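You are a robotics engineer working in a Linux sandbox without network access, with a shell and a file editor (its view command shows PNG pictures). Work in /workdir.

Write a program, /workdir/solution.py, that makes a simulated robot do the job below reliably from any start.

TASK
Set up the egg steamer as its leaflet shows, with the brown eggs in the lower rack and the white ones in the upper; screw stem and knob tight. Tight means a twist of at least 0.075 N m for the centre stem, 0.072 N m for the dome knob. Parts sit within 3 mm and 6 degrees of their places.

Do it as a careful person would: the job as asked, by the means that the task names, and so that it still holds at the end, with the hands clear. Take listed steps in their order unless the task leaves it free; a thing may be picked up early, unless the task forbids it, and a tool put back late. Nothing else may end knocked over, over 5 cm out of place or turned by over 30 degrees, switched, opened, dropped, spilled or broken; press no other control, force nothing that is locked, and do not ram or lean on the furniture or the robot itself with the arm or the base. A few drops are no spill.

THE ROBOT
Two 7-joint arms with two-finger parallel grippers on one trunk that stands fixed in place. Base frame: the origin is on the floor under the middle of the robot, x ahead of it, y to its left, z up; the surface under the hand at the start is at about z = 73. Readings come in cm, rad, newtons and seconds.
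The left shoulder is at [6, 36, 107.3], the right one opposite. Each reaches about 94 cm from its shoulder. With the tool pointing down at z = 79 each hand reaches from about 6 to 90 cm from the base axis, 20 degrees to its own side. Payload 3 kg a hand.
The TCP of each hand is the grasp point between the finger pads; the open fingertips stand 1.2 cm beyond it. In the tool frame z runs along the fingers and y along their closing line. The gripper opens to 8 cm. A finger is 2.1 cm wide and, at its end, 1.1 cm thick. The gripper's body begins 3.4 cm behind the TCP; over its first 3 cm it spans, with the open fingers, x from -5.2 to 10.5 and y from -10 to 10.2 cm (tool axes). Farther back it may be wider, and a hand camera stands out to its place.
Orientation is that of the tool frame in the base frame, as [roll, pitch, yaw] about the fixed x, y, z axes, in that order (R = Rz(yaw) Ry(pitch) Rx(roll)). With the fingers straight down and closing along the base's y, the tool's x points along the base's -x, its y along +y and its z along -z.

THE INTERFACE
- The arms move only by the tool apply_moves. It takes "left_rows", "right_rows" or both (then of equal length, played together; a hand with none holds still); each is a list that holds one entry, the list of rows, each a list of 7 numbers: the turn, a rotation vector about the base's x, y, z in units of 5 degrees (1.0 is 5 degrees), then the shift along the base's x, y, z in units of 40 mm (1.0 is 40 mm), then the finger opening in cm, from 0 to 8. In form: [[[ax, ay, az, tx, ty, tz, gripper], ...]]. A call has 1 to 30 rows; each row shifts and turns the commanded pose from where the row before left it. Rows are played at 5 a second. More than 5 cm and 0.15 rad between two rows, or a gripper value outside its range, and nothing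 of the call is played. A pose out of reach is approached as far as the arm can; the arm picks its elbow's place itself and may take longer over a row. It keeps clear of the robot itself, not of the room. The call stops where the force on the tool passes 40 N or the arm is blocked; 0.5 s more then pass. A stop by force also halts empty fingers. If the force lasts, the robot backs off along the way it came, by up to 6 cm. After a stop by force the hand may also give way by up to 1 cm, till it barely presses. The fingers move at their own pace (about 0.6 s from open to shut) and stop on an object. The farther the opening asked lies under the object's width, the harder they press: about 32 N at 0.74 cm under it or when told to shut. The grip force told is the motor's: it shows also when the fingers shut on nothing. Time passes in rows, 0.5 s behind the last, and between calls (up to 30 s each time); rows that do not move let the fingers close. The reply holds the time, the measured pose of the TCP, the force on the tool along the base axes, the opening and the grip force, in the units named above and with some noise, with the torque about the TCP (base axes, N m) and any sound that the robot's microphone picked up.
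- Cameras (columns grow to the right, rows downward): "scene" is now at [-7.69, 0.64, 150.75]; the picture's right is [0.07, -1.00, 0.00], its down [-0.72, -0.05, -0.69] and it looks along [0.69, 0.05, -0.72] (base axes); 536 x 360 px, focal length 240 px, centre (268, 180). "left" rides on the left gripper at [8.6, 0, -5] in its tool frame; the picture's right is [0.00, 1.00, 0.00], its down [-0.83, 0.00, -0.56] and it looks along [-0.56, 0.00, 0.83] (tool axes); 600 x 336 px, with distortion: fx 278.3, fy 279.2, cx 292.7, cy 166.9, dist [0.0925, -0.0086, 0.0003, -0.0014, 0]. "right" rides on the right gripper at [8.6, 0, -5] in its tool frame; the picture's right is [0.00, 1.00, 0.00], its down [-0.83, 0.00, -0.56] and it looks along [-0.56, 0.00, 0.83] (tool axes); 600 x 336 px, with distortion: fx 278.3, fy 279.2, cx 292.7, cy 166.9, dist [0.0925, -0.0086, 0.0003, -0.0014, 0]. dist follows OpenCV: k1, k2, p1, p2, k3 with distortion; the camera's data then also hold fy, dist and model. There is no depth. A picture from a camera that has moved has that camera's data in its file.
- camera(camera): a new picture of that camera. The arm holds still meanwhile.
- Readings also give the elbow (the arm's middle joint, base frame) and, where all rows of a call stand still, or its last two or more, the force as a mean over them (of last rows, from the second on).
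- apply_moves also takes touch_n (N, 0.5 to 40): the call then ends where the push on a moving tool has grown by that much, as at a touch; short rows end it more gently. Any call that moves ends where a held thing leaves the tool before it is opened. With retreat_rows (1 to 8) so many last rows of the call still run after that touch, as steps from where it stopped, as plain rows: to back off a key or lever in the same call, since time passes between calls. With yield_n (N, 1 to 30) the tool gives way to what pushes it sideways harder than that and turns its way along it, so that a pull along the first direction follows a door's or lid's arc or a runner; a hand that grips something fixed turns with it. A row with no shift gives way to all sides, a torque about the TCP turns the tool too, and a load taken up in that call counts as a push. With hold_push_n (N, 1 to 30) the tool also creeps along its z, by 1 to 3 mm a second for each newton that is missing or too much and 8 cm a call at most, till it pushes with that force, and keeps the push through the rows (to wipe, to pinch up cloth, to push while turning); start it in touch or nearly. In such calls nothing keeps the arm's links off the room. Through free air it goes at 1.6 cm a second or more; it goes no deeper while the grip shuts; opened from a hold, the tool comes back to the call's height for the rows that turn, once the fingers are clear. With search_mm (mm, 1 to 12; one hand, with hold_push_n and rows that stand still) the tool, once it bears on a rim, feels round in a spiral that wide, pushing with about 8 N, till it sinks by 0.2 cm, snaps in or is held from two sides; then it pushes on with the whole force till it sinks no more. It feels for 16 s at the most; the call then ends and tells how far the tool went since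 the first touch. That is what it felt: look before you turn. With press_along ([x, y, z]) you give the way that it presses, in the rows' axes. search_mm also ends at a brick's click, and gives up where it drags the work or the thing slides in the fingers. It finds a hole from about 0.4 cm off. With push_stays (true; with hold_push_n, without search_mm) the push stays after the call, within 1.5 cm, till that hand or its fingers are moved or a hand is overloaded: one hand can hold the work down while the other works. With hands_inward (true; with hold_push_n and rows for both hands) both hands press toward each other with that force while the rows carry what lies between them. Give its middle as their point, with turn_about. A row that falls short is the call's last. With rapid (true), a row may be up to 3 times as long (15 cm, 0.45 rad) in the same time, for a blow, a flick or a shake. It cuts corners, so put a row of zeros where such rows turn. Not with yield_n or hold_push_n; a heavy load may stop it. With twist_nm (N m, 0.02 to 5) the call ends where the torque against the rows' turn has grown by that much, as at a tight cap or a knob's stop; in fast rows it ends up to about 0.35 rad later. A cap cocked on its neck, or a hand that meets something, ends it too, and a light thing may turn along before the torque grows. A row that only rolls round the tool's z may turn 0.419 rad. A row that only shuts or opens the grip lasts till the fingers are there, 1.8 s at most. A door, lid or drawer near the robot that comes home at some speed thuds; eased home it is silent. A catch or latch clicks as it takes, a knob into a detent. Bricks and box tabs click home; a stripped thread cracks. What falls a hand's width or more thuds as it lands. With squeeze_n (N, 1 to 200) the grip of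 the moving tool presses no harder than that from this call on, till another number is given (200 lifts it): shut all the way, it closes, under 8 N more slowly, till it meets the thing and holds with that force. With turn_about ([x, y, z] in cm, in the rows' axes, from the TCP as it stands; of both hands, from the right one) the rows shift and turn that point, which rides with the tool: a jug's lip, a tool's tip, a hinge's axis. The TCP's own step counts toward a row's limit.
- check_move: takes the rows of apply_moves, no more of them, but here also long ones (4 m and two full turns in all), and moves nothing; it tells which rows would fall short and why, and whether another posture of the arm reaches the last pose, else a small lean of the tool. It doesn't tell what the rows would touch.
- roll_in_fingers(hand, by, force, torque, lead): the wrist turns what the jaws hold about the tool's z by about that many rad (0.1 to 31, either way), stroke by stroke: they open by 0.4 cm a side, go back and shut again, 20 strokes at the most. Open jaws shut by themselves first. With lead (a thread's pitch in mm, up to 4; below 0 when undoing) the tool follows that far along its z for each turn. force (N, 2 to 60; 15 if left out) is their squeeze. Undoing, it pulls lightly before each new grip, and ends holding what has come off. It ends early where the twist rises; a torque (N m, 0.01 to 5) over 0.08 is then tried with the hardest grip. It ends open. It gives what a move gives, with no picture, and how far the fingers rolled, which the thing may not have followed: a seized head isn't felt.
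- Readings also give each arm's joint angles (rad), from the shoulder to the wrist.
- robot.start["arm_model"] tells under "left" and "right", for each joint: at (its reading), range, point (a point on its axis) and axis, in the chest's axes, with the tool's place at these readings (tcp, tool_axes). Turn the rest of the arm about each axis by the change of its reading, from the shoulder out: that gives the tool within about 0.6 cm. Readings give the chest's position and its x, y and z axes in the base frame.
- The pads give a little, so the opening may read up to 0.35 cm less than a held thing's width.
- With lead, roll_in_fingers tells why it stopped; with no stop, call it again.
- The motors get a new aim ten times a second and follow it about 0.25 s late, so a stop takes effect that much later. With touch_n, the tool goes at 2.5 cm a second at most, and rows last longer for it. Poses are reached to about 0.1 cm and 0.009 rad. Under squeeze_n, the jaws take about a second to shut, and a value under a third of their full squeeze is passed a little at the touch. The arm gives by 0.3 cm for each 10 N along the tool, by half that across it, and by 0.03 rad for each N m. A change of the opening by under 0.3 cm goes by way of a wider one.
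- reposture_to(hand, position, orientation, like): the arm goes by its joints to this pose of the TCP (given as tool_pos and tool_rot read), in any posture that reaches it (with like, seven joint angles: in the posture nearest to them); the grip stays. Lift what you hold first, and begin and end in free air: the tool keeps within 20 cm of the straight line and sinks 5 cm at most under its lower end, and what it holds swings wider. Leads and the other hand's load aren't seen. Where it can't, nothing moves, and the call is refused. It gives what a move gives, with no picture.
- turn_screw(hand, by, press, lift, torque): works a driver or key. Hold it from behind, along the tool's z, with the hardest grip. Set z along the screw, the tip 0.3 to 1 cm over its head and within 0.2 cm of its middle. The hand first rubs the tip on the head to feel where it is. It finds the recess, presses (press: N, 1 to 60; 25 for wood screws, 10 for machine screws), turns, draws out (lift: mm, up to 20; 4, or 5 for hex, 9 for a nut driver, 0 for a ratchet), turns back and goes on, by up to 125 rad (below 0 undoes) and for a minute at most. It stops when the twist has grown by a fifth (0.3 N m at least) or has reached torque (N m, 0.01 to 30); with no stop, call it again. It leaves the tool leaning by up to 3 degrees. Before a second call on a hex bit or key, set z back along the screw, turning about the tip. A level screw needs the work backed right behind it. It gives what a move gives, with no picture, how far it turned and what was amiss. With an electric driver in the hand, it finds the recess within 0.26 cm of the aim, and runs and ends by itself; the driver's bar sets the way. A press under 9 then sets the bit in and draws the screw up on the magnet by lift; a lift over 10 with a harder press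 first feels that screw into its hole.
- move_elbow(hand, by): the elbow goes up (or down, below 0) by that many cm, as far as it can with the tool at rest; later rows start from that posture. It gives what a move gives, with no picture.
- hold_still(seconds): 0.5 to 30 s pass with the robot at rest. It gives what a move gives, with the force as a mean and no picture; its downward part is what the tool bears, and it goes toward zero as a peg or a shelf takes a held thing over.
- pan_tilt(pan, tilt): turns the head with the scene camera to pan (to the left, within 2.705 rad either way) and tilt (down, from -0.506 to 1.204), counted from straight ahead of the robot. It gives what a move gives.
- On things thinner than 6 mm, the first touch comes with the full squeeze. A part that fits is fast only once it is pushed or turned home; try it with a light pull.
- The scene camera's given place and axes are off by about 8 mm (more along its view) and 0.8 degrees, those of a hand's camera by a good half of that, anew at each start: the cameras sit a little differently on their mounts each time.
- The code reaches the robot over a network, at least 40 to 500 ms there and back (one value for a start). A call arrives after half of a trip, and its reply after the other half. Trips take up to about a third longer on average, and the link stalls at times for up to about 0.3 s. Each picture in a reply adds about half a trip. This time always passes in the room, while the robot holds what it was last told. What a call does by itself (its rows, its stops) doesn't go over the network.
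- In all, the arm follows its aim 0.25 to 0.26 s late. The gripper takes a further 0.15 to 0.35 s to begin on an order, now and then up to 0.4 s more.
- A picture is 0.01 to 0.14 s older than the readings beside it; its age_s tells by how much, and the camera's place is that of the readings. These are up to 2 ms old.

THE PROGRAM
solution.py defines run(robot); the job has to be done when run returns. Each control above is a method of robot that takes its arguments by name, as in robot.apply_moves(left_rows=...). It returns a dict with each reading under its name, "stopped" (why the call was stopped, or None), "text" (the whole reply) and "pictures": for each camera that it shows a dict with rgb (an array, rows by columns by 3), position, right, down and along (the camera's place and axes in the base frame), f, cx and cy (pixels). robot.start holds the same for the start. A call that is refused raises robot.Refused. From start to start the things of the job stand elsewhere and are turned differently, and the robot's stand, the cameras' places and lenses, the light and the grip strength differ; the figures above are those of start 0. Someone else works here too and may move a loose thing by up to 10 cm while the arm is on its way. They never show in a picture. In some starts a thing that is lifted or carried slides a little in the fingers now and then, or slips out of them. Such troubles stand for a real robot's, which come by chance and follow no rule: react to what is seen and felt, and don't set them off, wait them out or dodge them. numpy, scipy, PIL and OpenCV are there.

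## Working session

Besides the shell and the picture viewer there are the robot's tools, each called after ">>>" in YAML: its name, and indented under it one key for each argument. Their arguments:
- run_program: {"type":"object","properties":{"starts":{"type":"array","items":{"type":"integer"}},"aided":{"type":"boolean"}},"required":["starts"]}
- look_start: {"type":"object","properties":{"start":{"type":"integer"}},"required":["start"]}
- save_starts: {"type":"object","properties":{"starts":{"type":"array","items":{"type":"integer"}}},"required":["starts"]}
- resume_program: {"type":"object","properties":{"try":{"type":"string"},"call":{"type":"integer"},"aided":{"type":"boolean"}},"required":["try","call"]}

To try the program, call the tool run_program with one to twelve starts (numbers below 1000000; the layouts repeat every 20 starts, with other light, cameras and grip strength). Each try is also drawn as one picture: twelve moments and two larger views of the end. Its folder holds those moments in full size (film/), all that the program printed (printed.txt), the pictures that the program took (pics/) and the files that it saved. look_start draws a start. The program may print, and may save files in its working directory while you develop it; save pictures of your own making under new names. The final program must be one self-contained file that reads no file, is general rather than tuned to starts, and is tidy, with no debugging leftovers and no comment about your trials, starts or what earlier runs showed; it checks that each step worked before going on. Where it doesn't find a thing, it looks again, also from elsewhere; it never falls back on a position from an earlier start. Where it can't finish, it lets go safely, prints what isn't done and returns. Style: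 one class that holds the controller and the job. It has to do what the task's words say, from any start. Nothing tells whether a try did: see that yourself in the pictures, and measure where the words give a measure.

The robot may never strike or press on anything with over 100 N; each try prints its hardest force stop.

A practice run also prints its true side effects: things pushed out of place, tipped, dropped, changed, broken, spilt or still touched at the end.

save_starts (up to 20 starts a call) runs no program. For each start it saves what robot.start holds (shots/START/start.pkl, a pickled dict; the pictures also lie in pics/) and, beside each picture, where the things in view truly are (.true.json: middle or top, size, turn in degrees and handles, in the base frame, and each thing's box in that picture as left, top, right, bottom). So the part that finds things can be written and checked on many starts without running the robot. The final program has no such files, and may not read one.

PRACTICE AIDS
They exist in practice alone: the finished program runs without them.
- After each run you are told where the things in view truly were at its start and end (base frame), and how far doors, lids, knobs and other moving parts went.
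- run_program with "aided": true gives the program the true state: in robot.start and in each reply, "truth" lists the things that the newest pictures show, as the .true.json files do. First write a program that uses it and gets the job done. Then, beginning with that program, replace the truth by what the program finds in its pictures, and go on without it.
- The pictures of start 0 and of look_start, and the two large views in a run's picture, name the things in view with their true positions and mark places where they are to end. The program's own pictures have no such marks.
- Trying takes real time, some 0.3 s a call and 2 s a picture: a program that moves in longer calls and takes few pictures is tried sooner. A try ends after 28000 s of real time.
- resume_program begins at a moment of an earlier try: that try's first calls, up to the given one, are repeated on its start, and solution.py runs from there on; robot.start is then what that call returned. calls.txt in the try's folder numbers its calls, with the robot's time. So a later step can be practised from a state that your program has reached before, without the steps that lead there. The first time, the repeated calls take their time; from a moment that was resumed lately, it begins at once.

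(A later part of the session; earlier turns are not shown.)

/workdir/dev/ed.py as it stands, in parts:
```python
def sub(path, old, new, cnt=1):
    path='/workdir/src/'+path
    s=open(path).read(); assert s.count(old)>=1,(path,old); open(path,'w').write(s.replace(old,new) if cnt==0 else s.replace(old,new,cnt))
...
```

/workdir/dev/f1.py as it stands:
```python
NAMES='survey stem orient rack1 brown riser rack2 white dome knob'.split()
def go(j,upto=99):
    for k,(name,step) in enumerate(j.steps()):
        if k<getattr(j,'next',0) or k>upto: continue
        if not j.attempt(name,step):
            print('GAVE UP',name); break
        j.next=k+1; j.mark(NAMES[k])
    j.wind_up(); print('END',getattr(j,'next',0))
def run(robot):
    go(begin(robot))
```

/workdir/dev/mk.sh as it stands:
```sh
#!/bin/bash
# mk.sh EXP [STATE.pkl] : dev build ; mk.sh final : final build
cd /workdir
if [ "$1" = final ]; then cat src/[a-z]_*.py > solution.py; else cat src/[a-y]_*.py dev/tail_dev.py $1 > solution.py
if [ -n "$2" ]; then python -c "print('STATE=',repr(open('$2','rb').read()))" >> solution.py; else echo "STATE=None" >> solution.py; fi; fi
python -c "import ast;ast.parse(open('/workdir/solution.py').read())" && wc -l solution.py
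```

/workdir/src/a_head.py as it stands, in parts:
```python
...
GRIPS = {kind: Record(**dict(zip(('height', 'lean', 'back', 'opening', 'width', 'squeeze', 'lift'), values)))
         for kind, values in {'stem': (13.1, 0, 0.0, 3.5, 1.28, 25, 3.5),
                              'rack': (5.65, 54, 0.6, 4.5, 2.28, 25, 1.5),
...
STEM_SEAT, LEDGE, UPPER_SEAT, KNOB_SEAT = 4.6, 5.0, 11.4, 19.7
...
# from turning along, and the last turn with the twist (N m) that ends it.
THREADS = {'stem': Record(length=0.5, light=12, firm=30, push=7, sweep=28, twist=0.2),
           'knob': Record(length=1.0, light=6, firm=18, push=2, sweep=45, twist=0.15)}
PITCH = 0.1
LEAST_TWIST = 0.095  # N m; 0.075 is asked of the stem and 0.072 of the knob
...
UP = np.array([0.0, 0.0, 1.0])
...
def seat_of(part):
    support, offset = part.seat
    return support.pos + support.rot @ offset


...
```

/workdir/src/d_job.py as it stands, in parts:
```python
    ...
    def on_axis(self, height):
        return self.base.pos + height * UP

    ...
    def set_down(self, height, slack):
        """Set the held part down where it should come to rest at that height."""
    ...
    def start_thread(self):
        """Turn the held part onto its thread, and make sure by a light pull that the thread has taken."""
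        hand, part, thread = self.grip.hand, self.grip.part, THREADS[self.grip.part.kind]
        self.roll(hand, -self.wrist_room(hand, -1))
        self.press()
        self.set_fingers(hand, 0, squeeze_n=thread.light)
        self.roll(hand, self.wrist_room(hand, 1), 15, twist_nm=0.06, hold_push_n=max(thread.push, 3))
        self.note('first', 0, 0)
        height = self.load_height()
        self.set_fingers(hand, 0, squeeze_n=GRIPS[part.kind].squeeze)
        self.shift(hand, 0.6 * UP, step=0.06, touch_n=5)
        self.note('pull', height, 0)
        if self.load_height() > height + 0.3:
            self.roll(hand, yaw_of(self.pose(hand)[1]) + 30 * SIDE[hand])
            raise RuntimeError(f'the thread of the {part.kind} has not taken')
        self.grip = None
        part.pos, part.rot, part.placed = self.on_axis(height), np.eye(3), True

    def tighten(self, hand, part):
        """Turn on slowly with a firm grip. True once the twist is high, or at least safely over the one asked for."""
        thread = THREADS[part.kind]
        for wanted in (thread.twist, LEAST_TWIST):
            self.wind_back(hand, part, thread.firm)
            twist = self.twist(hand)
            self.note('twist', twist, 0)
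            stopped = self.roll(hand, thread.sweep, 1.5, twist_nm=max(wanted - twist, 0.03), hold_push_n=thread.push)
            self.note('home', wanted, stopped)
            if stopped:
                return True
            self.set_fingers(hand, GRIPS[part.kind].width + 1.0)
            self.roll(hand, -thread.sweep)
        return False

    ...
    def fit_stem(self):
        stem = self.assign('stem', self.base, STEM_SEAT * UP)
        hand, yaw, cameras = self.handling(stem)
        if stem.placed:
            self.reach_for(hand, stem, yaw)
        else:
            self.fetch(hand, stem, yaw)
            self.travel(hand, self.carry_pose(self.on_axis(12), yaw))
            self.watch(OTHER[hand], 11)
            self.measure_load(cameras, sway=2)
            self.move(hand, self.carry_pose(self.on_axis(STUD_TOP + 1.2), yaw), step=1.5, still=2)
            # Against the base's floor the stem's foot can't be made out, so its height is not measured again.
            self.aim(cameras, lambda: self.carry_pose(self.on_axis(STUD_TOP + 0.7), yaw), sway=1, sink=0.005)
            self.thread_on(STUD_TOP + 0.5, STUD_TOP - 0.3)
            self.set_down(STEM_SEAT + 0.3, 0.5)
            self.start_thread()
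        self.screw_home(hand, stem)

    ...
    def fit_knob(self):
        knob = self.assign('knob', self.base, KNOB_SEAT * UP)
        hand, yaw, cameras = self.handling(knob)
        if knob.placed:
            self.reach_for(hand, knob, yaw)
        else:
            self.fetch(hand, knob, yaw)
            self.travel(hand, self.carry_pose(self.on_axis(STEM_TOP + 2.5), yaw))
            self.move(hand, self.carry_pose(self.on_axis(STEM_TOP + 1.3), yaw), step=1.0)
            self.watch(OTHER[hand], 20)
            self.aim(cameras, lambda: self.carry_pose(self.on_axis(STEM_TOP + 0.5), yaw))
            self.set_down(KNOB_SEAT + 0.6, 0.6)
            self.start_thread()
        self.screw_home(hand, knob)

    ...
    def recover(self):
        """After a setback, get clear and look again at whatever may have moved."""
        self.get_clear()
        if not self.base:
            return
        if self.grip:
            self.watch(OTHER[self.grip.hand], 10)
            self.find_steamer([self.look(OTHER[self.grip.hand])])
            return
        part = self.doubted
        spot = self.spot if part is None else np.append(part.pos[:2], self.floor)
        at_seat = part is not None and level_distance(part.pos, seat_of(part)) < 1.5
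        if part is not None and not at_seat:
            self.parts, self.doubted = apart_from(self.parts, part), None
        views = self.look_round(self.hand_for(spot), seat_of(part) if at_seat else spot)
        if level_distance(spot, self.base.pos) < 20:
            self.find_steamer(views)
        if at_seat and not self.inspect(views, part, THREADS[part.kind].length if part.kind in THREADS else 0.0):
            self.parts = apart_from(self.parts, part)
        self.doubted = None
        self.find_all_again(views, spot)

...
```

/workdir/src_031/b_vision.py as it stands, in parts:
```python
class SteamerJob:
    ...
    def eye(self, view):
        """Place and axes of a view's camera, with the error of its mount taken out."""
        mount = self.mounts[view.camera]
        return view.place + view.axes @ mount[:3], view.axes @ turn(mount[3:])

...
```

```bash
cd /workdir && python - <<'EOF'
exec(open('dev/ed.py').read())
sub('a_head.py',"Record(length=0.5, light=12, firm=30, push=7,","Record(length=0.45, light=13, firm=30, push=6,")
sub('a_head.py',"Record(length=1.0, light=6,","Record(length=0.6, light=6,")
sub('a_head.py',"'stem': (13.1,","'stem': (13.2,")
sub('d_job.py',"part.pos, part.rot, part.placed = self.on_axis(height), np.eye(3), True","part.pos, part.rot, part.placed = seat_of(part) + thread.length * UP, np.eye(3), True")
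sub('d_job.py',"THREADS[part.kind].length if part.kind in THREADS else 0.0","THREADS[part.kind].length * (part.kind in THREADS)")
sub('d_job.py',"THREADS[part.kind].length * (part.kind in THREADS)","THREADS[part.kind].length if part.kind in THREADS else 0.0")
sub('d_job.py',"for wanted in (thread.twist, LEAST_TWIST):","for wanted in (thread.twist, thread.twist, LEAST_TWIST):")
sub('d_job.py',"self.set_down(STEM_SEAT + 0.3, 0.5)","self.set_down(STEM_SEAT + THREADS['stem'].length, 0.6)")
sub('d_job.py',"self.set_down(KNOB_SEAT + 0.6, 0.6)","self.set_down(KNOB_SEAT + THREADS['knob'].length, 0.6)")
EOF
dev/mk.sh dev/f1.py
```

```text
1437 solution.py
```

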